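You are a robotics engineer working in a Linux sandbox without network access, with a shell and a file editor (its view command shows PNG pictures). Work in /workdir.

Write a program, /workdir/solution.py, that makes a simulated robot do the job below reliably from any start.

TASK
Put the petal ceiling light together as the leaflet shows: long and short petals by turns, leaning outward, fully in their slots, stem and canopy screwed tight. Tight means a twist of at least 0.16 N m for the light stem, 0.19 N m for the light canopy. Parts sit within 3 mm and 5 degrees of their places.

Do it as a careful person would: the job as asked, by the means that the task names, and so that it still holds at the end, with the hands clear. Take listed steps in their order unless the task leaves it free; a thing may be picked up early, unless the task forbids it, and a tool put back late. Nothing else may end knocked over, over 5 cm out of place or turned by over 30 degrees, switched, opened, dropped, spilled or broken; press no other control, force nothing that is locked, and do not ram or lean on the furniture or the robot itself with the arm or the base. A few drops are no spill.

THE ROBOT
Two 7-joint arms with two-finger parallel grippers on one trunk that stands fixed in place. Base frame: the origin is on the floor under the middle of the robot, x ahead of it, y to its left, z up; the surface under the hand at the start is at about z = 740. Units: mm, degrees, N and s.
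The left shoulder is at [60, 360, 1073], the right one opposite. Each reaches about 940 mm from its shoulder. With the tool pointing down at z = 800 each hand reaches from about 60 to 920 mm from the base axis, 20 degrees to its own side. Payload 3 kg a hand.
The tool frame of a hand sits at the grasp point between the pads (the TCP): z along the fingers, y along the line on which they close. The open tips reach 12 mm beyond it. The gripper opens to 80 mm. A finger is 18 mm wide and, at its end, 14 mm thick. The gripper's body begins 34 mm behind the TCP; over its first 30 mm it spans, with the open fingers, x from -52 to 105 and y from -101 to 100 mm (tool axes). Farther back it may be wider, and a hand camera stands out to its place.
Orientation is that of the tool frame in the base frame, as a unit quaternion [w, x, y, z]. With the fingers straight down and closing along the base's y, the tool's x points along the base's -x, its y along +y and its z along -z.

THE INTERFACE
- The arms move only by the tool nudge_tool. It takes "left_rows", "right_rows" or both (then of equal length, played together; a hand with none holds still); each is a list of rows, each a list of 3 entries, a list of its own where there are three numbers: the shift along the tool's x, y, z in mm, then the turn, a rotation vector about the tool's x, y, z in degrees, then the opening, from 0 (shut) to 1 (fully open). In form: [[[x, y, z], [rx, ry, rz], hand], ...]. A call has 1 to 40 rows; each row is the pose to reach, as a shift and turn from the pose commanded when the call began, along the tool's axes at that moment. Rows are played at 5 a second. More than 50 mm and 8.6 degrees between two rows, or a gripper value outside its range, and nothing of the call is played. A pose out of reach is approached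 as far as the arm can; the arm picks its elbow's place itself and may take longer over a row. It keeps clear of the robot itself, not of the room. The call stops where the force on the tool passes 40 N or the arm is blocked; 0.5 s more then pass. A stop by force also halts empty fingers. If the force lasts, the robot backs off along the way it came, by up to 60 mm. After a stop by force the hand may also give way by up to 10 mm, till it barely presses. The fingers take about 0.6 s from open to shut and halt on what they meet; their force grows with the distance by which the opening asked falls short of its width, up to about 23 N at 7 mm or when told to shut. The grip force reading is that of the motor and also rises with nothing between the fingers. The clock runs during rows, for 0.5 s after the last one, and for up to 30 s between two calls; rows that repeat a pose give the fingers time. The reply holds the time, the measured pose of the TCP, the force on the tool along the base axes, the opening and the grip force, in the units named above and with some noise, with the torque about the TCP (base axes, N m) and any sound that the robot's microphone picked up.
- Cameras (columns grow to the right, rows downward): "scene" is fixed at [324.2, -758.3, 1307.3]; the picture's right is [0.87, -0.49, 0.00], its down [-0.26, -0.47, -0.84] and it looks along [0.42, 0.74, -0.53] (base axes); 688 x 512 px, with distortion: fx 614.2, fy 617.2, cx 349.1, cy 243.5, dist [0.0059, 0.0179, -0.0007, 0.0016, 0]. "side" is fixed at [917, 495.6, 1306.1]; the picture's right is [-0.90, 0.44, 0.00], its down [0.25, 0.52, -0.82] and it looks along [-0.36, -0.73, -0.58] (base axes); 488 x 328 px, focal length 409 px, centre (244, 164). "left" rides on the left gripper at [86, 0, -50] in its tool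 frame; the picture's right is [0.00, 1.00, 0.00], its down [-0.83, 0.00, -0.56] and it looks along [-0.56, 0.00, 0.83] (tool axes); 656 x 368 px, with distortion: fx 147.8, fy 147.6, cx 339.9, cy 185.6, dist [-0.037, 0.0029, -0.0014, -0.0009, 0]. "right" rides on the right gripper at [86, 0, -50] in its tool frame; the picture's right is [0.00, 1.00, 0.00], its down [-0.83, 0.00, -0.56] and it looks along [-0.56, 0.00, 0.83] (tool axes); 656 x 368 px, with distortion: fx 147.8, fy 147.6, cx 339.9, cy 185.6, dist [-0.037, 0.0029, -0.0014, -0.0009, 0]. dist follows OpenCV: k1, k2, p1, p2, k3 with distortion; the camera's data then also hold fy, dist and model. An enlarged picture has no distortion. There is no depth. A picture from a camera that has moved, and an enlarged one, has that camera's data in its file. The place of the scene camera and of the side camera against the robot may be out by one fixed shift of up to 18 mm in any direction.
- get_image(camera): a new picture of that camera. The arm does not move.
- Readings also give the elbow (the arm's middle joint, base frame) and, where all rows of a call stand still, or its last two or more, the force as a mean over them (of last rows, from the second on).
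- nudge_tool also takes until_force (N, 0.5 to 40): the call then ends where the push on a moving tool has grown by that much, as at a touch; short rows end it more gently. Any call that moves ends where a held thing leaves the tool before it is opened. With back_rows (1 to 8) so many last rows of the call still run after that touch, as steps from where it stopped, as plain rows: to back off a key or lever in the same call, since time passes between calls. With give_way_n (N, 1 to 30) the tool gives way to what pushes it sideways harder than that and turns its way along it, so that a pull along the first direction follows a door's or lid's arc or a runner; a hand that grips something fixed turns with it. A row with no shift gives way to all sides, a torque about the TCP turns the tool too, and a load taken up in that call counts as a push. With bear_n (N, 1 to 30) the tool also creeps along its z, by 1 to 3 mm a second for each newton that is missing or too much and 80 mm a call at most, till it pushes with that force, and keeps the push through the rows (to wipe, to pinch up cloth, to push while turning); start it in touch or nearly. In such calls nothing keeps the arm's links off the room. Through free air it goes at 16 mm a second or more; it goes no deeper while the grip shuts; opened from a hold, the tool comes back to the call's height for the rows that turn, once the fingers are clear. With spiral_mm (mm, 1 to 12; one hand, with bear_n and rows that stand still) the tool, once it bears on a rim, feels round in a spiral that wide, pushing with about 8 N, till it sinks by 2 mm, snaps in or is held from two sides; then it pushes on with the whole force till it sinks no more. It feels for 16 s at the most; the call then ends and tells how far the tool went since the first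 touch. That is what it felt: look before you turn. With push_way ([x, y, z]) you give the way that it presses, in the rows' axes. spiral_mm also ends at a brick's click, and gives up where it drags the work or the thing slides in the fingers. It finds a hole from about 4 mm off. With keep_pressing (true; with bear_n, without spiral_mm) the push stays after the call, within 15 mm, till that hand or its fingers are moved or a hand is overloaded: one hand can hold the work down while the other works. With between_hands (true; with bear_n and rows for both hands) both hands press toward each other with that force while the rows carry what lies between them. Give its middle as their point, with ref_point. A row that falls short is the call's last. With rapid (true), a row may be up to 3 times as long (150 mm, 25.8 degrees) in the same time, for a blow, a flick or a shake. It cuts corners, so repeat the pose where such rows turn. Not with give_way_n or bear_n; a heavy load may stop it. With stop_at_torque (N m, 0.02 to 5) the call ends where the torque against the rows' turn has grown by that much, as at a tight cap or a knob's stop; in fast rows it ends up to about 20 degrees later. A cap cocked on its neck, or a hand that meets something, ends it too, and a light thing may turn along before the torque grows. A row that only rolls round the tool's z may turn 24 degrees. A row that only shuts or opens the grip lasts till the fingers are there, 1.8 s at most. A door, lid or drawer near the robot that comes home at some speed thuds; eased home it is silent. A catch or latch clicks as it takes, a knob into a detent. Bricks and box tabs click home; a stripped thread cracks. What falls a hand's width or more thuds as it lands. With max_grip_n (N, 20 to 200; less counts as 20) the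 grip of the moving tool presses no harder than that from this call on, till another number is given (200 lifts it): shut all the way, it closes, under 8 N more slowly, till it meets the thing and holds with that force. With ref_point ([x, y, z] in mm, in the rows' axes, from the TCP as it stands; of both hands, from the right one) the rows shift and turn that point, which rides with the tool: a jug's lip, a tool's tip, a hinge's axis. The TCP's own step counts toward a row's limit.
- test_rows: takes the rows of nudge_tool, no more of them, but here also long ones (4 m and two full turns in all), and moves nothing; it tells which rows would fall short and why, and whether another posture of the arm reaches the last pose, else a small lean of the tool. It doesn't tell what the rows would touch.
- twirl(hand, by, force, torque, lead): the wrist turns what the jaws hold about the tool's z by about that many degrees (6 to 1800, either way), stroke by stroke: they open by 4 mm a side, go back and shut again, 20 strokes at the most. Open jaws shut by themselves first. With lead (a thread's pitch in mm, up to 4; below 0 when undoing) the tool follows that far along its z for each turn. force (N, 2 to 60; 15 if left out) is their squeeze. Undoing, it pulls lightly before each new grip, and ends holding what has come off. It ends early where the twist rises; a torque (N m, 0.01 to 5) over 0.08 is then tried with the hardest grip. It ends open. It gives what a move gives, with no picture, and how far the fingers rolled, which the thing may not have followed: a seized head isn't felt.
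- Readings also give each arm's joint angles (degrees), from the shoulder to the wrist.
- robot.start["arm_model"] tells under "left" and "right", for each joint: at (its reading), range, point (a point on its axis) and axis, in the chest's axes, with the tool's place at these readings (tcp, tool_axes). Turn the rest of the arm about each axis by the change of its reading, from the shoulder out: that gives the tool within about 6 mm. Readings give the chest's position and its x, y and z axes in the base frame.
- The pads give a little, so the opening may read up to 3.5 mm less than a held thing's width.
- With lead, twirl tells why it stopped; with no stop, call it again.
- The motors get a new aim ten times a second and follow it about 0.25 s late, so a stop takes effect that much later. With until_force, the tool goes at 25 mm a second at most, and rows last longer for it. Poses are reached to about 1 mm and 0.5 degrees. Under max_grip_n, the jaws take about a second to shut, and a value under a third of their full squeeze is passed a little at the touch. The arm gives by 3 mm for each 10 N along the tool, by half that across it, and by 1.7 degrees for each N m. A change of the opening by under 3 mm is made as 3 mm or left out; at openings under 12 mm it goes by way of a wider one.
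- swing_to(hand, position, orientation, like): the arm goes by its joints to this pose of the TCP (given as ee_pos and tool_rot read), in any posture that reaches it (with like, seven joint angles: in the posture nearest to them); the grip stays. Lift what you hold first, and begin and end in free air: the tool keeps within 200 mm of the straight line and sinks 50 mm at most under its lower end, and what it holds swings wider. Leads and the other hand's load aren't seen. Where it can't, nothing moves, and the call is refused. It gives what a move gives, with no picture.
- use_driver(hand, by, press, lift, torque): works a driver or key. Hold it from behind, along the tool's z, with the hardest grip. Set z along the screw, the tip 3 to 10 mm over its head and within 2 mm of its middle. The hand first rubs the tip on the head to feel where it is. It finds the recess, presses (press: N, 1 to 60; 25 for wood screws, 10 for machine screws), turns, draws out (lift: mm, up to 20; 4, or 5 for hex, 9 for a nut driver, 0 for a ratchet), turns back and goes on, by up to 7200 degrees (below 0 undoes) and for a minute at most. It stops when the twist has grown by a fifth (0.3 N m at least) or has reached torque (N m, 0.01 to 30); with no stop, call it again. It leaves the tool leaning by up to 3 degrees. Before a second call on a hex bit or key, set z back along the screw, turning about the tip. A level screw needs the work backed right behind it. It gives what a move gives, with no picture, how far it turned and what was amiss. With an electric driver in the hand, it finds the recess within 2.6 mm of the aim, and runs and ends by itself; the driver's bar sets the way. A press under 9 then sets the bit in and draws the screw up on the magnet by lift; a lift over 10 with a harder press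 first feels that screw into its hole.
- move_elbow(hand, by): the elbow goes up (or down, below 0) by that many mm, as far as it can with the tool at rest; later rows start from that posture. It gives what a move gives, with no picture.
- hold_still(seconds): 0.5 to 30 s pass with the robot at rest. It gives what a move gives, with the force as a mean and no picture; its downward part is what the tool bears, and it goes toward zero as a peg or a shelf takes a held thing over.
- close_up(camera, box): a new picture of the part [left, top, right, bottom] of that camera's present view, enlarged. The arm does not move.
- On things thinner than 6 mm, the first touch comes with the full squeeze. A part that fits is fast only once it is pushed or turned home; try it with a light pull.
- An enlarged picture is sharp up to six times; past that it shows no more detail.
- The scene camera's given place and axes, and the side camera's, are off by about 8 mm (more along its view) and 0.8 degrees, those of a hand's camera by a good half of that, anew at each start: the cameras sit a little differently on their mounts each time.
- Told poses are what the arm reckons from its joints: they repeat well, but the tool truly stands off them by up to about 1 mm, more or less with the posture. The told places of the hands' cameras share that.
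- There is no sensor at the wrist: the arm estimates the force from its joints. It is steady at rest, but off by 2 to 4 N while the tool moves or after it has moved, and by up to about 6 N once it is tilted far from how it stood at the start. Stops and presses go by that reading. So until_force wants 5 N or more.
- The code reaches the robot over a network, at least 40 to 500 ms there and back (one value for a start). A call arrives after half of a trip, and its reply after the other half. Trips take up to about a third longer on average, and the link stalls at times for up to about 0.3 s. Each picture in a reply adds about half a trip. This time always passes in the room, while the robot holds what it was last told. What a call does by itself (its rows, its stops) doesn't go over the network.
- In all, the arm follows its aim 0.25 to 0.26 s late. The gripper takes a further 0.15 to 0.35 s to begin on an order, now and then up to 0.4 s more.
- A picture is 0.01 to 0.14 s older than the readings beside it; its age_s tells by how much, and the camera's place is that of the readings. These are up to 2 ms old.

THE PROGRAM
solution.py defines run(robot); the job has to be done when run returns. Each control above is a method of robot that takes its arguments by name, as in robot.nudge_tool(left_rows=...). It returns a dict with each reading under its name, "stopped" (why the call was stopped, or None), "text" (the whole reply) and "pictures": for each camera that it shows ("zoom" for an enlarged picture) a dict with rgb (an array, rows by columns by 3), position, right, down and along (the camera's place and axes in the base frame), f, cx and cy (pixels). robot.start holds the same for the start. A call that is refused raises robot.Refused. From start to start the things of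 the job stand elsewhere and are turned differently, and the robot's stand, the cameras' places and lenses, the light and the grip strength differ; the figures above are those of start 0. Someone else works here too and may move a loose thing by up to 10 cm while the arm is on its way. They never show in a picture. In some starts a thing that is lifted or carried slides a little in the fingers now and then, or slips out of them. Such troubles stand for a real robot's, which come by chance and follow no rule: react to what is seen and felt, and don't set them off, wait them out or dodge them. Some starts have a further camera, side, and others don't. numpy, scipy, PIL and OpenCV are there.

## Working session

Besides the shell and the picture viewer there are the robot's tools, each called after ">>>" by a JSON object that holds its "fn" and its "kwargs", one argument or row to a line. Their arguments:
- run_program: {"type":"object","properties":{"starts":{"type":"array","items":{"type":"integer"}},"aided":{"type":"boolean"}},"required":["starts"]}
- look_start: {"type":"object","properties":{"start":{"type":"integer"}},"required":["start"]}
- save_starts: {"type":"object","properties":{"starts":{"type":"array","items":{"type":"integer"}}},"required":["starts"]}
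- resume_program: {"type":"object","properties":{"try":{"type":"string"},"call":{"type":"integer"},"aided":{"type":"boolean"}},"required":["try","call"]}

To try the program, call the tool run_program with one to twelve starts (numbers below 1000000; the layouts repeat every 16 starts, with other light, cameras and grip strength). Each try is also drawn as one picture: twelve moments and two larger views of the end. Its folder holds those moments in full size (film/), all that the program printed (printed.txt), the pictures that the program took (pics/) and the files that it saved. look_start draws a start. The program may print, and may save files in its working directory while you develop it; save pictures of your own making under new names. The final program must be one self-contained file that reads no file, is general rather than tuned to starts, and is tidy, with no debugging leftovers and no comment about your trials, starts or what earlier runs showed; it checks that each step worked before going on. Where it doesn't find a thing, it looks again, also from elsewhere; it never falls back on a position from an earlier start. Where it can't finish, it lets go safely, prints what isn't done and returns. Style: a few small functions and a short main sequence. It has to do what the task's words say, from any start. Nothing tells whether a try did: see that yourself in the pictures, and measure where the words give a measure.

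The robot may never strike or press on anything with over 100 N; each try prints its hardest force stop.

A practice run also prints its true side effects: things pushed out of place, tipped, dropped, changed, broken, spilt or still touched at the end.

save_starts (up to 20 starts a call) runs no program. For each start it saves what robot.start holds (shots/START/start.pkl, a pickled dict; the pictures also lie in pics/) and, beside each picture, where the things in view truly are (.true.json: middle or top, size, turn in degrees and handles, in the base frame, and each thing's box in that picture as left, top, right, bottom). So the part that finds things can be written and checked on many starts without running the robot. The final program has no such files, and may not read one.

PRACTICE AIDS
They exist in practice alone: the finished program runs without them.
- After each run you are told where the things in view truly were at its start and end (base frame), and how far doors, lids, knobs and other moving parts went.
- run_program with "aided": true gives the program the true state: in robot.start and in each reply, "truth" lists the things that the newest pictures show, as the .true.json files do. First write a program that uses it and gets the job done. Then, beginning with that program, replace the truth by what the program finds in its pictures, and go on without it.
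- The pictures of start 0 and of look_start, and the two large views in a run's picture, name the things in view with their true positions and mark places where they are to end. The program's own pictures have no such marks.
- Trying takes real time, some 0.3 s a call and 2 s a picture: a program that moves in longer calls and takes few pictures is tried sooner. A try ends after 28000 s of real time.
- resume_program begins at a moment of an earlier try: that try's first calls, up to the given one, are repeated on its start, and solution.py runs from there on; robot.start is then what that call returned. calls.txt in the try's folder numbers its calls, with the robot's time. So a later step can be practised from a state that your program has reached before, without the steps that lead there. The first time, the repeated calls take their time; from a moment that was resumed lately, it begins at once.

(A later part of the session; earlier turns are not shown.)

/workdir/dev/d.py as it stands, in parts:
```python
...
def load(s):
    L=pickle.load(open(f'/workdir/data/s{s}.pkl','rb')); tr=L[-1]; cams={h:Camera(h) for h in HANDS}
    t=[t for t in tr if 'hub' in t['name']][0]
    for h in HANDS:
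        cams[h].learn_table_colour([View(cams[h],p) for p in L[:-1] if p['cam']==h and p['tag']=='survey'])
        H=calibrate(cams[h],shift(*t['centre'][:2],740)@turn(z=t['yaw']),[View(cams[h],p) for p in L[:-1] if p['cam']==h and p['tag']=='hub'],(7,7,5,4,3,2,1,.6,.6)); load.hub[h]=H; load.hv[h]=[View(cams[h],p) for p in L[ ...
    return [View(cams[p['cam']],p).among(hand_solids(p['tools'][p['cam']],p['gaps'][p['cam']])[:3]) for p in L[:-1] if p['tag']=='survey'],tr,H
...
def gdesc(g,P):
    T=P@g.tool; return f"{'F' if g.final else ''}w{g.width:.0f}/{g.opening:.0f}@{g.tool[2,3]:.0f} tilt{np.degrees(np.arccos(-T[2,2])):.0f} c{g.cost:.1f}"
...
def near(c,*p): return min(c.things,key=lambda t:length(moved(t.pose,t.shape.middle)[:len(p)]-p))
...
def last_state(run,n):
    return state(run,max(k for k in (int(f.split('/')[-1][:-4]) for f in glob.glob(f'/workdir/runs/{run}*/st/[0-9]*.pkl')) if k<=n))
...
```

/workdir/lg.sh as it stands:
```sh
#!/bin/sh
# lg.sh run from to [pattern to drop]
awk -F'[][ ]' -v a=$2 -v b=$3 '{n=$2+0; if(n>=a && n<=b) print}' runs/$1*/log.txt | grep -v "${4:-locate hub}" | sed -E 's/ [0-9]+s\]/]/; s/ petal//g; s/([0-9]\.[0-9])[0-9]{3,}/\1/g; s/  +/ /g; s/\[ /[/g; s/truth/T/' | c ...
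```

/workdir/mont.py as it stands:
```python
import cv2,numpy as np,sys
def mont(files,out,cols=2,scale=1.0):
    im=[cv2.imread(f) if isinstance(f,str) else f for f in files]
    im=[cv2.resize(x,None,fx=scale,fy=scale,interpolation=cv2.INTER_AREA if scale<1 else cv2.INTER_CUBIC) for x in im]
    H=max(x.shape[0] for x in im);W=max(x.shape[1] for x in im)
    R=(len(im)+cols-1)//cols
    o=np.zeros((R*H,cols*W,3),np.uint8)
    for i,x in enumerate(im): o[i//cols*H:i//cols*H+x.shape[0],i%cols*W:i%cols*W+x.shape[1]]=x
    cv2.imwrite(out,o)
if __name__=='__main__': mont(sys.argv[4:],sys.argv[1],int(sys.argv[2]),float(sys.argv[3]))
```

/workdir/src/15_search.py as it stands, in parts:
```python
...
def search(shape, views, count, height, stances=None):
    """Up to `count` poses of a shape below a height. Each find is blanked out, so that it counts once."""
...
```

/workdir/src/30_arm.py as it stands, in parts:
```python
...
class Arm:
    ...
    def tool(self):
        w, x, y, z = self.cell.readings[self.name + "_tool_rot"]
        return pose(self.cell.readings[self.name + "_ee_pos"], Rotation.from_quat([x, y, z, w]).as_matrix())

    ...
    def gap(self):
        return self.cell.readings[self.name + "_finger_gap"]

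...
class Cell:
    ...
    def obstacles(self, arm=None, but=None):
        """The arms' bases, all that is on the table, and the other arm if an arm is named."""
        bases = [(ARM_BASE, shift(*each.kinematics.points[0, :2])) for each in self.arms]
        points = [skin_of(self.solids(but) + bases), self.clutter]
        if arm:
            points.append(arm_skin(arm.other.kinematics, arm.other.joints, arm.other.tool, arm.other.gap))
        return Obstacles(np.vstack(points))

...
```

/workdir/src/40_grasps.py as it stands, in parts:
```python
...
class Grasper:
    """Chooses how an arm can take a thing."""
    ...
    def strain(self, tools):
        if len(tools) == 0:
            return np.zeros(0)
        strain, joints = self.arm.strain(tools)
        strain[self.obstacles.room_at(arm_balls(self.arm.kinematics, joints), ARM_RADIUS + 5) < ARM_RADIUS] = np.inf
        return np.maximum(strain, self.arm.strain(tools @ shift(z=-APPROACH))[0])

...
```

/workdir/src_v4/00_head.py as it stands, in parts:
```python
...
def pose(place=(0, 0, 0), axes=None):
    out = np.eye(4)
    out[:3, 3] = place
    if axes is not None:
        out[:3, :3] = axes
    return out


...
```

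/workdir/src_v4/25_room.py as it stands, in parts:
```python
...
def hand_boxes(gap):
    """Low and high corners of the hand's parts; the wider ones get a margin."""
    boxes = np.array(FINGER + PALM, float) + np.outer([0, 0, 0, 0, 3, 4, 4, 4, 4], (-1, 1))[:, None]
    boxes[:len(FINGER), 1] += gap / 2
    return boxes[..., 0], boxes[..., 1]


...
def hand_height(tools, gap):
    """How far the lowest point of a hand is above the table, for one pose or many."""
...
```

View /workdir/v/a.png

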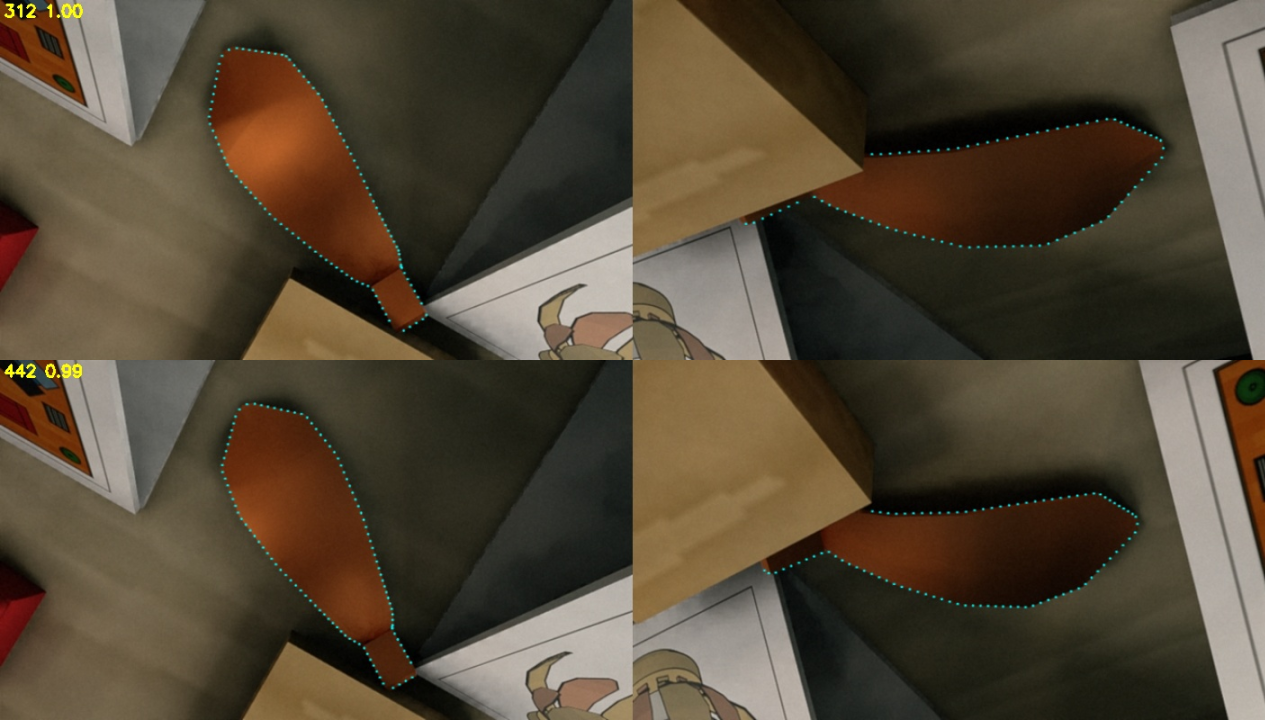

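View /workdir/v/b.png

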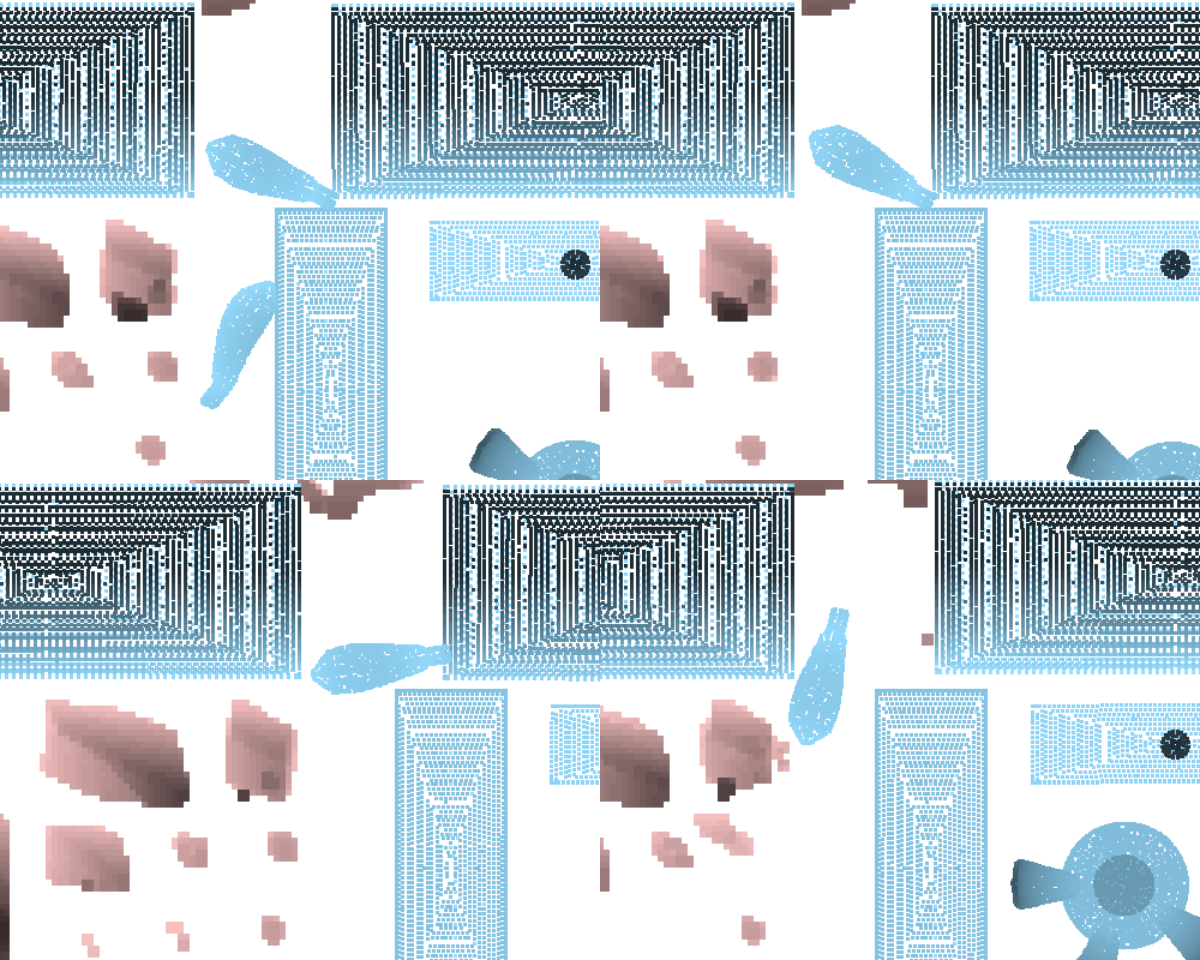

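```bash
cd /workdir/dev; cat > t.py <<'EOF'
from d import *
def parts_room(tool,gap,points):
    low,high=hand_boxes(gap); x,y,z=tool[:3,:3].T@points.T-(tool[:3,3]@tool[:3,:3])[:,None]; local=np.array([x,abs(y),z])
    return np.maximum(low[...,None]-local,local-high[...,None]).max(1).min(1)
for run,n,xy in(('030_start135',307,(865,274)),('030_start135',434,(869,274)),('030_start133',932,(882,159))):
    c=last_state(run,n); th=near(c,*xy); arm=c.arms[1]; G=Grasper(c,arm,th); pts=G.obstacles.near(th.pose[:3,3],400)
    tools=th.pose@G.tools; ok=(tools[:,2,2]<-.35)&(hand_height(tools,G.openings)>0.8); idx=ok.nonzero()[0]
    st,j=arm.strain(tools[idx]); print(run,n,len(idx),np.isfinite(st).sum())
    R=[]
    for k,s in zip(idx,st):
        if np.isfinite(s): r=parts_room(tools[k],G.openings[k],pts); R.append((r.min(),k,s,r))
    R.sort(key=lambda x:-x[0])
    for m,k,s,r in R[:6]: print(gdesc(G.grasps[k],th.pose),round(s,1),r.round(0),tools[k][:3,3].round(),tools[k][:3,2],G.strain(tools[k:k+1]))
EOF
python3 t.py; python3 - <<'EOF'
import json
T=json.load(open('/workdir/shots/7/pics/000_scene.true.json')) if 0 else None
import glob
f=glob.glob('/workdir/shots/7/**/*.true.json',recursive=True); print(f)
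print({t['name'] for g in f for t in (lambda d: d if isinstance(d,list) else d.get('things',d))(json.load(open(g)))})
EOF
```

```text
030_start135 307 2560 645
w36/48@28 tilt9 c1.9 1.6 [ 4.  4.  4.  7. 13. 12.  4. 11. 13.] [864. 278. 761.] [ 0.15 -0.07 -0.99] [inf]
w36/43@28 tilt9 c2.2 1.6 [ 4.  4.  4.  7. 13. 12.  4. 11. 13.] [864. 278. 761.] [ 0.15 -0.07 -0.99] [inf]
w36/40@28 tilt9 c2.4 1.6 [ 4.  4.  4.  7. 13. 12.  4. 11. 13.] [864. 278. 761.] [ 0.15 -0.07 -0.99] [inf]
w36/48@26 tilt9 c2.5 1.5 [ 4.  4.  4.  8. 14. 12.  4. 14. 13.] [863. 279. 764.] [ 0.15 -0.07 -0.99] [1.49]
w36/43@26 tilt9 c2.8 1.5 [ 4.  4.  4.  8. 14. 12.  4. 14. 13.] [863. 279. 764.] [ 0.15 -0.07 -0.99] [1.49]
w36/40@26 tilt9 c3.0 1.5 [ 4.  4.  4.  8. 14. 12.  4. 14. 13.] [863. 279. 764.] [ 0.15 -0.07 -0.99] [1.49]
030_start135 434 2682 156
w28/35@11 tilt11 c5.2 1.4 [-3. -4. -4.  2.  9.  7.  7. -4. 14.] [859. 260. 759.] [ 0.16 -0.1  -0.98] [inf]
w28/35@11 tilt11 c5.2 1.4 [-3. -4. -4.  2.  9.  7. 20. 10. 14.] [859. 260. 759.] [ 0.16 -0.1  -0.98] [inf]
w28/32@11 tilt11 c5.4 1.4 [-3. -4. -4.  2.  9.  7.  7. -4. 14.] [859. 260. 759.] [ 0.16 -0.1  -0.98] [inf]
w28/32@11 tilt11 c5.4 1.4 [-3. -4. -4.  2.  9.  7. 20. 10. 14.] [859. 260. 759.] [ 0.16 -0.1  -0.98] [inf]
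w28/35@11 tilt11 c4.2 1.4 [ -4.  -4.  -4.   2.   5. -11.  20.  13.  20.] [859. 260. 759.] [ 0.16 -0.1  -0.98] [inf]
w28/32@11 tilt11 c4.4 1.4 [ -4.  -4.  -4.   2.   5. -11.  20.  13.  20.] [859. 260. 759.] [ 0.16 -0.1  -0.98] [inf]
030_start133 932 3515 0
['/workdir/shots/7/pics/000_side.true.json', '/workdir/shots/7/pics/000_scene.true.json', '/workdir/shots/7/pics/000_right.true.json', '/workdir/shots/7/pics/000_left.true.json']
{'opal light ring', 'brass petal block', 'short copper petal', 'long brass petal', 'ceiling light hub', 'light stem', 'miniature lamp', 'light canopy'}
## context 4
Petal blade has V section (creased) - model refit. resume works (dev/resume.txt -> runs/N/st/<call>.pkl). ./lg.sh run from to [drop-pattern] shows log compactly. dev/ed.py sub/fn edit helpers. d.state(run,n), near(c,x,y).
Starts in one run_program call run in parallel; real time = .3/call + 2/picture + CPU.
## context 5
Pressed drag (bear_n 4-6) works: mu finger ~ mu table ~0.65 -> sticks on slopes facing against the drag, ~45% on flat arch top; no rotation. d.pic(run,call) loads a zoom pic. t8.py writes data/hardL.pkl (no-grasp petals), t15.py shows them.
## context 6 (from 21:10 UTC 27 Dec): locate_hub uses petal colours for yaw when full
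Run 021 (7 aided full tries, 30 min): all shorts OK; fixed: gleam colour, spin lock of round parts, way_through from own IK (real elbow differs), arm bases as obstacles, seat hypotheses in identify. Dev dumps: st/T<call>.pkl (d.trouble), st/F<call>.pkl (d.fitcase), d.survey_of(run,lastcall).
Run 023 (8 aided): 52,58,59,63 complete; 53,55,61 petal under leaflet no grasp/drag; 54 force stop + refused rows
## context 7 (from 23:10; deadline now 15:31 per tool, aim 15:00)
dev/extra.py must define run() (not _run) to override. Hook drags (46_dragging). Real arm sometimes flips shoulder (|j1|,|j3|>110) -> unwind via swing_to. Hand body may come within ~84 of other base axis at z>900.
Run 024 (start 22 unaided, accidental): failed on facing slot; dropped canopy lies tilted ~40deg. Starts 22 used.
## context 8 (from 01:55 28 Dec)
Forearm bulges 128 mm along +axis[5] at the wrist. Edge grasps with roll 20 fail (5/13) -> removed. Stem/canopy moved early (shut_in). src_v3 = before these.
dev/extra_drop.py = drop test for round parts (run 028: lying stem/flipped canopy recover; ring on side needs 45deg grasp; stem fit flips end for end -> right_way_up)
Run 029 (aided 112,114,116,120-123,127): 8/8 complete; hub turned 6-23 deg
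```

```bash
cd /workdir; ./lg.sh 030_start140 360 470 'locate hub' 170; ls runs/030_start140/o | sed -n '/^03[67]/p;/^04[2-5]/p' | tr '\n' ' '
```

```text
[361] locate short[673 127 801] [1.7 1. -0.7 0.7 2. 0.6] s0.89 T[0.4 0. -0.5]
[362] seat 1.5 [0.1 0.9 0.8] 2.2
[362] done [('ri', 1), ('sh', 2), ('lo', 0), ('st', 0), ('ca', 0)] cpu289
[362] INSTALL short
[362] chose mount short[745 341 748] left
[366] locate short[746 342 748] [0.1 0.7 0.7 -0. 0.6 -0.5] s0.94 T[0. -0.8 -0. ]
[366] grasp w13/25@-15 tilt8 c1.7 7.6
[373] touch left [-0.2 0.5 0.2] [1.2, 1.1, 1.4]
[374] closed left 12.0 [0.9, 0.8, 1.6]
[377] held left 0 True [0.5 -1.6 -1. 4.7 2.3 3.2] s0.74 gap12.0 T[-0.1 1. -0.7]
[377] meet Fw2/22@79 tilt58 c0.5 [538.5 -187.7 865.6] giver [-0.2 -0.9 -0.5] taker [-0.2 0.8 -0.5]
[381] held left 0 True [-0.9 -0.6 0.2 1.1 0.2 3.3] s0.91 gap12.0 T[-0.3 -1.3 0.4]
[386] held left 2 True [0.7 -0.3 -2.4 3.8 -0.7 5.5] s0.77 gap12.0 T[-0.4 -3.5 1.3]
[388] held left 3 True [0.2 0.1 0.6 -0.3 -0.1 -0.3] s0.73 gap12.0 T[-0.5 -3. 0.8]
[390] held left 3 True [0. 0.4 1.1 0.2 -0.1 0.1] s0.79 gap12.0 T[-0.5 -1.3 0.2]
[394] touch left [-0.8 0. 0.3] [-3.5, 1.4, -0.4]
[395] closed right 2.6 [-3.6, 1.8, -0.4]
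[400] held right 0 True [0.4 0.4 -0.3 0.1 0. 0.3] s0.90 gap2.6 T[-0.3 -2. -0.1]
[404] held right 0 True [-1.2 -0.2 0.6 -0. -0.2 -0.1] s0.74 gap2.6 T[0.3 -1.6 -0.6]
[407] held right 0 True [0.1 0.1 -0.2 -0.1 -0.1 0.1] s0.76 gap2.6 T[0.1 -1.1 0. ]
[407] lined [1.1 -0.2 24.3] 0.5
[412] touch left [-0.4 -1.4 -22.2] [0.9, -1.6, 1.5]
[415] held right 0 True [0. -0.1 0.1 0.1 0.3 -0. ] s0.78 gap2.6 T[-0.4 -1.6 0.3]
[415] lined [-8.9 0.1 20.3] 0.5
[420] touch left [-0.3 0.2 -6.1] [0.8, 0.5, -0.3]
[420] inserted [0.1 -0.1 0.3] 0.2 144.0
[426] locate short[609 84 801] [2.1 -0.1 -0.8 -0.3 1.3 0.8] s0.82 T[0.7 -1.3 -0.1]
[427] seat 1.5 [0.6 -1. 0. ] 1.6
[427] done [('ri', 1), ('sh', 3), ('lo', 0), ('st', 0), ('ca', 0)] cpu306
[427] INSTALL short
[427] chose mount short[846 314 746] left
[434] locate short[847 315 747] [0.3 0.7 -1.4 -1.3 -0.6 -1.5] s0.88 T[-1.2 -0.6 -0.5]
[434] grasp w39/51@53 tilt0 c1.1 7.6
[443] touch left [0.3 -0. -0.4] [0.0, 0.4, 0.2]
[444] closed left 38.4 [0.0, 0.4, 0.3]
[447] held left 0 True [0.2 0.2 0.9 0.2 -0.2 -1.4] s0.88 gap38.4 T[1.5 -0.6 -0.8]
[447] meet Fw2/22@79 tilt70 c0.8 [542.7 -158.2 831. ] giver [-0.3 -0.8 -0.6] taker [-0.2 0.9 -0.3]
[450] held left 0 True [-0.3 0.5 0.4 -0. 0. 0. ] s0.80 gap38.4 T[-1.2 0.2 -1.1]
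[453] UNWIND right [-151.2 73.2 130. 149.1 -47.3 93.8 5.5] [-0.4 -17.3 -4. 122.6 -1.6 75.2 -3.4]
[457] held left 2 True [-0. 1. -0.8 0.4 1.2 0.5] s0.79 gap38.4 T[-0.2 -0.6 -0.9]
[459] held left 3 True [0.2 -0. -0.1 0.3 -0. 0.2] s0.79 gap38.4 T[-0.2 -0.6 -0.8]
[461] held left 3 True [-0.1 -0.1 -0.1 0.2 -0. 0.3] s0.79 gap38.4 T[-0.3 -0.6 -0.8]
[464] touch left [-0.2 -0.3 0. ] [-3.4, 0.2, -1.9]
[465] closed right 2.4 [-3.1, 0.4, -1.8]
0361_sh.jpg 0362_hu.jpg 0366_sh.jpg 0369_sh.jpg 0377_sh.jpg 0426_sh.jpg 0427_hu.jpg 0434_sh.jpg 0439_sh.jpg 0447_sh.jpg 0450_sh.jpg 0457_sh.jpg 0459_sh.jpg 
```

View /workdir/runs/030_start140/film.png

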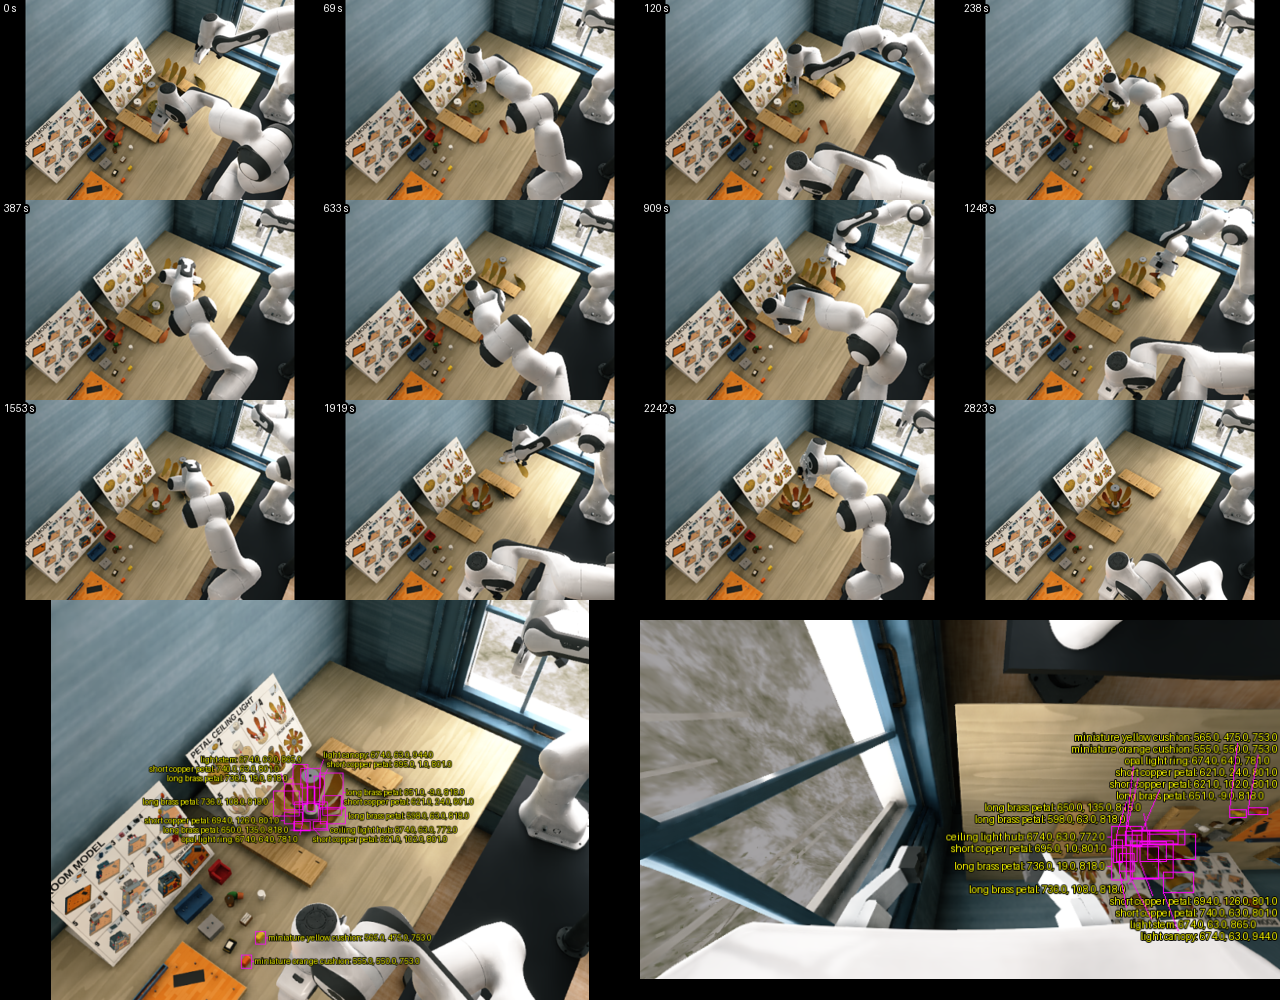

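```bash
cd /workdir; python3 - <<'EOF'
import cv2,glob,numpy as np
F=sorted(glob.glob('runs/030_start140/film/*.png'))
ims=[]
for f in [F[0],F[3],F[6],F[7],F[11]]:
    im=cv2.imread(f); h,w=im.shape[:2]; print(im.shape); ims.append(cv2.resize(im[int(.58*h):int(.85*h),int(.24*w):int(.45*w)],(256,246),interpolation=cv2.INTER_CUBIC))
a=np.hstack(ims)
b=[cv2.imread(f'runs/030_start140/o/{n}_sh.jpg') for n in('0366','0369')]; b=np.hstack(b); b=cv2.resize(b,(1280,int(400*1280/b.shape[1])))
cv2.imwrite('v/a.png',np.vstack([a,b]))
EOF
```

```text
(400, 640, 3)
(400, 640, 3)
(400, 640, 3)
(400, 640, 3)
(400, 640, 3)
```

View /workdir/v/a.png

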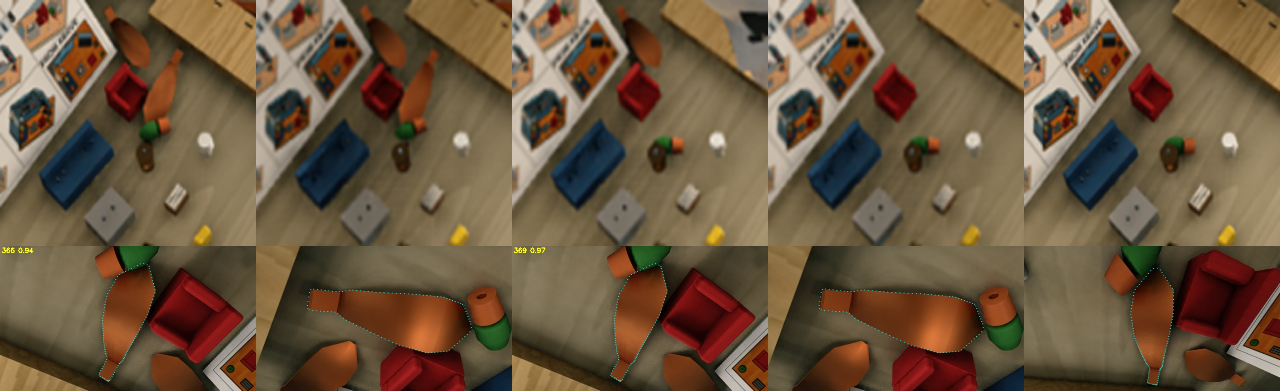

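```bash
cd /workdir; ./lg.sh 030_start142 735 760 'locate hub' 260; ./lg.sh 030_start142 808 816 'locate hub' 200;  ./lg.sh 030_start142 860 868 'locate hub' 200; ./lg.sh 030_start142 915 936 'locate hub' 260; echo; ./lg.sh 030_start134 660 673 'locate hub' 200; echo; ./lg.sh 030_start131 450 482 'locate hub' 170
```

```text
[735] closed left 21.8 [-0.3, -1.0, -0.3]
[739] held left 0 True [-32.6 12.4 13.5 13.5 36. -0.3] s0.81 gap21.8 T[32.5 -13.4 -13.5]
[739] meet w22/36@60 tilt78 c4.0 [573.7 -217.4 873.8] giver [-0.3 -0.9 -0.2] taker [0.1 1. -0.2]
[744] held left 0 True [2.2 3.6 0.3 3.3 -2.7 11.1] s0.78 gap21.5 T[-21. -26.9 15.4]
[747] stop nudge_tool ['right_rows'] stopped in row 5 (right hand): the arm was blocked; the commanded pose is now the measured one
[747] TROUBLE Lost the right arm was stopped: stopped in row 5 (right hand): the arm was blocked; the commanded pose is now the measured one @ install mount bring hand_over meet travel follow
[748] stop nudge_tool ['right_rows'] stopped in row 2 (right hand): the arm was blocked; the commanded pose is now the measured one
[748] TROUBLE Lost the right arm was stopped: stopped in row 2 (right hand): the arm was blocked; the commanded pose is now the measured one @ install mount bring hand_over park travel follow
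[750] set_down stem[567 -205 941]
[757] touch left [-0.9 -0.4 -4.1] [-1.0, 1.7, 1.5]
[809] locate stem[403 -239 750] [-0.5 0.5 -0.5 0.1 0.1 0. ] s0.84 T[-0.8 1.7 0.7]
[809] grasp w22/36@12 tilt6 c4.2 9.1
[814] TROUBLE Lost the stem has been moved @ assemble install mount bring pick confirm
[864] touch left [-1. 0.5 0.4] [0.6, 0.3, 1.7]
[865] closed left 18.5 [0.8, 0.4, 2.1]
[867] stop nudge_tool ['left_rows'] stopped in row 8 (left hand): the held thing left the tool; the commanded pose is now the measured one
[867] note nudge_tool heard: thud
[867] TROUBLE Lost the stem is not in the left hand @ install mount bring pick move follow play lose
[916] locate stem[322 -215 751] [0.8 -1.4 0.5 -0.1 -0.2 -0. ] s0.63 T[-0.2 -1.1 0.2]
[916] grasp w22/36@60 tilt0 c4.2 8.4
[921] touch left [-0.4 0.2 0.4] [1.7, 0.7, 0.7]
[922] closed left 18.5 [1.5, 0.9, 0.4]
[926] held left 0 False [0. 0. 0. -0. 0. 0.] s0.46 gap18.5 T[-0.2 0.2 0. ]
[926] meet w22/36@12 tilt80 c4.0 [454.8 -201.5 934.2] giver [0.2 -1. -0.2] taker [-0.2 1. -0.2]
[931] held left 0 False [0. 0. -0. 0. -0. -0.] s0.48 gap18.5 T[-0.4 -0.4 -0.1]
[933] stop nudge_tool ['right_rows'] stopped in row 15 (right hand): the arm was blocked (forearm on something outside); the commanded pose is now 
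[933] TROUBLE Lost the right arm was stopped: stopped in row 15 (right hand): the arm was blocked (forearm on something outside); the commanded pose is now the measured one @ install mount bring hand_over meet travel follow
[934] meet w22/36@12 tilt80 c4.0 [534.8 198.5 994.2] giver [0.2 -1. -0.2] taker [-0.2 1. -0.2]

[661] held right 3 True [0.1 0. 1.2 0.3 -0.2 0.4] s0.77 gap12.2 T[-0.5 0.2 0.5]
[665] touch left [0.1 -0.6 0. ] [-1.2, -0.2, 1.3]
[666] closed left 2.6 [-0.5, 0.1, 0.6]
[671] held left 0 True [0.3 -0.8 0.3 1. -0.2 0.7] s0.79 gap2.6 T[-0. -0.2 -0.7]
[672] TROUBLE Lost the left arm has no clear way @ install mount bring insert travel route
[672] set_down long[560 -196 1089]

[452] touch left [-0.1 -0.7 -0.4] [0.8, 0.3, 2.3]
[453] closed left 2.8 [2.2, 2.5, 1.5]
[457] held left 0 True [-14.8 -19.5 -2.8 28.4 -19.2 57. ] s0.70 gap2.6 T[7.3 -5.7 29.6]
[457] meet w37/49@37 tilt71 c0.7 [568.5 -219.7 917.2] giver [-0.3 -0.9 -0.3] taker [-0.2 0.9 -0.3]
[461] held left 0 False [-0. 0. 0. -0. 0. 0.] s0.45 gap2.6 T[5. 30.4 0.9]
[467] held left 2 False [-0. -0. 0. 0. -0. 0.] s0.20 gap2.6 T[4.7 29.9 2.4]
[467] TROUBLE Trouble the short is not seen in the left hand @ assemble install mount bring hand_over meet
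[469] meet w37/49@37 tilt71 c0.7 [488.5 -119.7 917.2] giver [-0.3 -0.9 -0.3] taker [-0.2 0.9 -0.3]
[472] held left 0 True [10.9 0.4 -6.2 1.6 2. 7. ] s0.58 gap2.6 T[1.5 18.2 0.7]
[478] held left 2 False [0. 0. 0. -0. -0. 0.] s0.22 gap2.6 T[1.5 18. 0.9]
[478] TROUBLE Trouble the short is not seen in the left hand @ assemble install mount bring hand_over meet
[480] TROUBLE Trouble the short cannot be passed to the other hand @ install mount bring hand_over plan_hand_over
[480] set_down short[466 -96 890]
```

```bash
cd /workdir; ./lg.sh 030_start140 509 690 'locate hub\|touch left' 150
```

```text
[509] locate short[519 193 748] [0.6 0.5 -0.6 -0.2 -0.2 -0.7] s1.00 T[-0. -0.3 0.1]
[509] grasp w13/25@-15 tilt9 c1.7 6.8
[517] closed left 12.0 [0.5, 1.8, 0.8]
[520] held left 0 True [1.3 -1.8 -1.4 4.2 2.4 3.9] s0.66 gap12.0 T[-0.4 0.7 -0.9]
[520] meet w2/20@40 tilt51 c0.3 [580.6 -205.4 884.6] giver [0. -0.8 -0.6] taker [-0. 0.8 -0.6]
[523] held left 0 True [-0.3 -0. 0.2 2. -0.1 3.6] s0.96 gap12.0 T[-1.3 -0.2 0.4]
[528] held left 2 True [0.8 2.5 -0. 3.4 -1.9 5.1] s0.83 gap12.2 T[0. -2.5 0.6]
[530] held left 3 True [-0.1 -0.2 -0.2 -0.1 0. 0.1] s0.75 gap12.2 T[-0.1 -2.4 0.5]
[532] held left 3 True [-0. -0.5 0.1 -0.3 0.2 0. ] s0.69 gap12.2 T[-0.2 -1.9 0.2]
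[536] closed right 2.6 [-1.2, -0.1, -0.9]
[543] held right 0 True [-2.1 0.7 2.4 1.5 5.1 -1.7] s0.68 gap2.6 T[0.9 -0.1 2.8]
[543] meet w13/25@-16 tilt50 c0.0 [579.9 -189.9 907.2] giver [0.1 0.8 -0.6] taker [0. -0.8 -0.6]
[546] held right 0 True [0.3 0.6 -1.5 -0.6 -3.5 -0.1] s0.73 gap2.6 T[-2. -3.1 0.9]
[549] UNWIND left [-149.3 74.9 129.4 148.5 -48.6 95.8 6.5] [-0.4 -17.9 -4. 123.1 -1.3 74.8 -3.7]
[554] held right 2 True [1.6 -2.8 2.2 -0.3 -1.1 1.6] s0.98 gap2.6 T[-0.7 0.8 0.4]
[556] held right 3 True [-0.1 0.1 -0.2 0.2 -0. 0.2] s0.97 gap2.6 T[-0.6 -0.4 0.4]
[558] held right 3 True [-0.6 0.2 0.7 -0.2 -0. -0.3] s0.95 gap2.6 T[-1.3 -0.1 1. ]
[561] closed left 12.2 [2.6, 0.4, 0.4]
[565] held left 0 True [-0.3 0.3 -0.5 -0.2 0.4 0. ] s0.99 gap12.2 T[-1.2 0.3 -0. ]
[565] meet w2/20@40 tilt54 c0.3 [579.3 -189.2 907.7] giver [0.1 -0.8 -0.6] taker [0.1 0.8 -0.6]
[567] held left 0 True [0.2 0.3 0.1 0.1 -0.2 -0. ] s1.00 gap12.2 T[-1.1 0.4 0.9]
[572] held left 2 True [0.5 0.9 -2.2 -0.4 -0.5 -0.3] s0.79 gap12.2 T[0.3 -2.1 -0.2]
[574] held left 3 True [0.2 -0.1 0.6 -0.1 -0. 0.3] s0.69 gap12.2 T[0.4 -1.6 0.2]
[576] held left 3 True [-0.1 0.6 -0.9 -0. 0.4 -0.1] s0.64 gap12.2 T[0.3 -2.6 0.2]
[581] closed right 2.9 [-1.7, 1.1, 0.2]
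[587] held right 0 True [-0.5 -0.7 -1. -1.2 -2.2 -1.6] s0.62 gap2.9 T[-0.5 -3. -0.9]
[587] meet Fw2/22@78 tilt60 c1.0 [515.3 -196.9 841.9] giver [0.3 0.9 -0.5] taker [-0.4 -0.8 -0.5]
[590] held right 0 True [1.2 0.8 0.3 -0. 0.2 0.3] s0.86 gap2.9 T[0.2 -1.7 1.7]
[596] held right 2 True [1.6 -2.7 0.2 1.1 0.7 0.6] s0.83 gap2.9 T[-0.1 1.1 0.6]
[598] held right 3 True [-0.2 0.2 0.5 0.2 0.1 0.2] s0.81 gap2.9 T[-0. -0.1 0.2]
[600] held right 3 True [-0.2 0. 0.4 -0.1 -0.4 -0.2] s0.73 gap2.9 T[0.1 -0.4 -0.1]
[605] closed left 2.6 [2.5, 2.4, 3.1]
[610] held left 0 True [0.2 0.1 -0.1 0.2 -0.5 0.1] s0.94 gap2.4 T[-0.2 -0.1 0.2]
[610] set_down short[541 -202 875]
[621] done [('ri', 1), ('sh', 4), ('lo', 0), ('st', 0), ('ca', 0)] cpu347
[621] INSTALL short
[621] chose mount short[400 -40 756] right
[629] TROUBLE Lost the short is not where it was @ assemble install mount examine locate
[668] stock cpu14 hub:1 rack:2 board:1 leaflet:2 ring:1 stem:1 canopy:1 short:5 long:5 clutter 68391
[668] stem[789 21 818] canopy[739 -379 758] long[548 -284 748] long[619 -127 765] long[655 -203 812] long[717 -206 811] long[778 -209 813] short[416 -
[668] INSTALL short
[668] chose mount short[416 -56 749] left
[673] locate short[417 -57 749] [0.3 0.7 -0.1 -0. 0.9 -0.6] s0.82 T[-0.9 0.7 -0.6]
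[673] grasp w13/25@-15 tilt9 c1.7 6.7
[681] closed left 12.0 [0.8, 0.9, 0.3]
[684] held left 0 True [1. 2.3 -0.8 -3.9 3.7 -4.3] s0.68 gap12.0 T[-0. 0.8 -0.7]
[684] TROUBLE Trouble the short cannot be passed to the other hand @ install mount bring hand_over plan_hand_over
[684] set_down short[418 -59 885]
```

```bash
cd /workdir; ls runs/030_start142/o | sed -n '/^07[34]/p;/^09[23]/p' | tr '\n' ' '; ls runs/030_start131/o | sed -n '/^04[4-7]/p' | tr '\n' ' '; python3 mont.py v/a.png 3 0.8 runs/030_start142/o/0738_st.jpg runs/030_start142/o/0739_st.jpg runs/030_start142/o/0744_st.jpg runs/030_start131/o/0456_sh.jpg runs/030_start131/o/0457_sh.jpg runs/030_start131/o/0461_sh.jpg; ./lg.sh 030_start142 720 736 'locate hub' 200; ./lg.sh 030_start131 436 453 'locate hub' 200
```

```text
0730_st.jpg 0738_st.jpg 0739_st.jpg 0743_st.jpg 0744_st.jpg 0925_st.jpg 0926_st.jpg 0930_st.jpg 0931_st.jpg 0936_st.jpg 0937_st.jpg 0440_hu.jpg 0447_sh.jpg 0450_sh.jpg 0456_sh.jpg 0457_sh.jpg 0460_sh.jpg 0461_sh.jpg 0467_sh.jpg 0471_sh.jpg 0472_sh.jpg 0478_sh.jpg [725] locate stem[840 71 817] [-0.8 0.7 0.7 0.1 0.1 0. ] s0.74 T[-0.1 -0.9 0.4]
[725] grasp w22/36@119 tilt30 c1.0 5.9
[734] touch left [-0.6 0.3 0.2] [0.5, -0.9, -0.5]
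[735] closed left 21.8 [-0.3, -1.0, -0.3]
[439] locate short[690 51 801] [1.1 0.4 -1. -0.6 2.1 0.1] s0.99 T[-0.7 -1. -0. ]
[440] seat 1.5 [-0.4 0.4 0.4] 2.1
[440] done [('ri', 1), ('sh', 4), ('lo', 0), ('st', 0), ('ca', 0)] cpu268
[440] INSTALL short
[440] chose mount short[592 283 750] left
[447] locate short[591 283 751] [-0.2 0.5 -0.7 0.1 0.3 0.4] s0.98 T[-0.1 0.1 0.1]
[447] grasp w3/20@-13 tilt4 c1.7 7.0
[452] touch left [-0.1 -0.7 -0.4] [0.8, 0.3, 2.3]
[453] closed left 2.8 [2.2, 2.5, 1.5]
```

View /workdir/v/a.png

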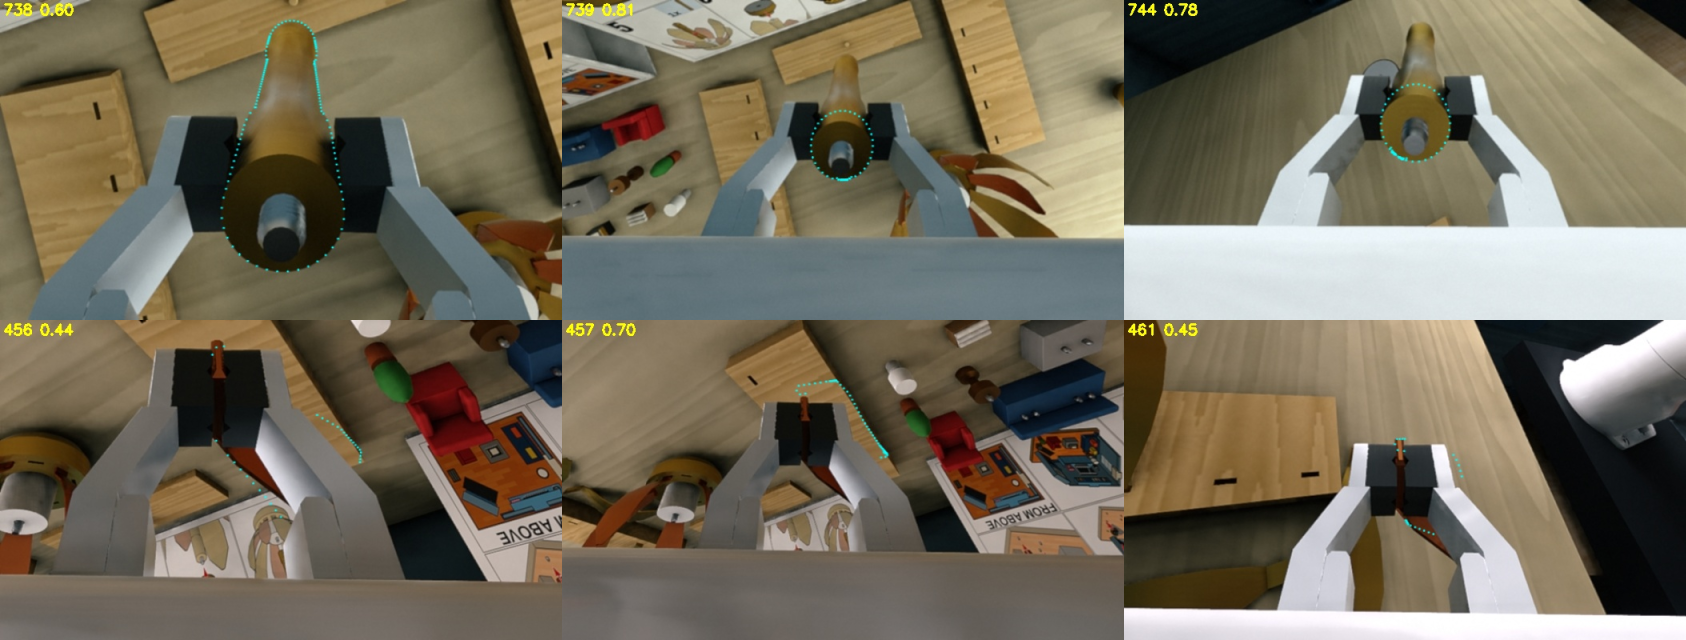

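```bash
cd /workdir; cat > dev/t23.py <<'EOF'
import re,glob,numpy as np
for f in sorted(glob.glob('/workdir/runs/02[5-9]*/log.txt')+glob.glob('/workdir/runs/03*/log.txt')):
    for l in open(f):
        m=re.search(r'^\[(\d+) .*held (\w+) (\d) (\w+) \[(.*?)\] s(\S+) gap(\S+) truth\[(.*?)\]',l)
        if m:
            d=np.array(m[5].split(),float); T=np.array(m[8].split(),float)
            if np.linalg.norm(d[:3])>7 or np.linalg.norm(d[3:])>14 or np.linalg.norm(T)>8: print(f.split('/')[-2],m[1],m[2][0],m[3],m[4][0],round(np.linalg.norm(d[:3])),round(np.linalg.norm(d[3:])),'s',m[6],'gap',m[7],'err',round(np.linalg.norm(T)))
EOF
python3 dev/t23.py
```

```text
027_start65 561 r 0 T 6 2 s 0.71 gap 2.2 err 10
027_start65 565 r 0 T 3 0 s 0.70 gap 2.2 err 10
027_start65 568 r 0 T 0 1 s 0.71 gap 2.2 err 10
027_start65 613 r 0 F 0 0 s 0.39 gap 2.1 err 27
027_start65 617 r 0 F 0 0 s 0.33 gap 2.1 err 26
027_start65 622 r 2 T 27 0 s 0.82 gap 2.1 err 1
027_start67 386 l 0 T 2 15 s 1.00 gap 12.2 err 1
027_start67 458 l 0 T 22 61 s 0.73 gap 2.5 err 29
027_start76 682 l 0 F 0 0 s 0.41 gap 2.4 err 13
027_start76 686 l 0 F 0 0 s 0.38 gap 2.4 err 13
027_start76 692 l 2 T 16 45 s 0.87 gap 2.4 err 4
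027_start76 913 l 0 T 6 15 s 0.74 gap 2.7 err 1
027_start77 294 l 2 T 5 41 s 0.70 gap 2.5 err 2
027_start78 348 l 0 T 2 16 s 0.97 gap 12.0 err 1
028_start109 90 r 0 T 1 1 s 0.70 gap 21.6 err 10
028_start96 314 r 3 T 4 3 s 0.49 gap 18.0 err 8
028_start96 326 l 0 T 8 8 s 0.83 gap 21.4 err 1
029_start114 573 r 0 T 8 3 s 0.64 gap 12.0 err 7
029_start114 576 r 0 T 1 1 s 0.72 gap 12.0 err 10
029_start114 581 r 2 T 11 3 s 0.80 gap 12.0 err 1
029_start114 673 r 0 T 4 15 s 0.93 gap 2.8 err 1
029_start114 778 l 0 T 9 2 s 0.72 gap 7.0 err 16
029_start114 783 l 0 T 6 1 s 0.76 gap 7.0 err 9
029_start116 615 r 0 T 9 2 s 0.76 gap 12.2 err 3
029_start121 760 l 0 T 24 17 s 0.72 gap 12.2 err 4
029_start123 349 l 0 T 9 7 s 0.82 gap 2.2 err 2
029_start123 446 l 0 T 4 20 s 0.80 gap 12.2 err 2
029_start123 588 r 0 T 11 5 s 0.84 gap 2.2 err 7
029_start127 506 r 0 T 5 1 s 0.76 gap 2.2 err 11
029_start127 509 r 0 T 0 0 s 0.78 gap 2.2 err 10
029_start127 610 r 0 T 4 15 s 0.81 gap 12.0 err 1
030_start131 457 l 0 T 25 67 s 0.70 gap 2.6 err 31
030_start131 461 l 0 F 0 0 s 0.45 gap 2.6 err 31
030_start131 467 l 2 F 0 0 s 0.20 gap 2.6 err 30
030_start131 472 l 0 T 13 7 s 0.58 gap 2.6 err 18
030_start131 478 l 2 F 0 0 s 0.22 gap 2.6 err 18
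030_start140 1021 r 0 T 7 15 s 0.77 gap 2.6 err 2
030_start141 464 l 0 T 7 9 s 0.95 gap 12.0 err 2
030_start142 739 l 0 T 37 38 s 0.81 gap 21.8 err 38
030_start142 744 l 0 T 4 12 s 0.78 gap 21.5 err 37
```

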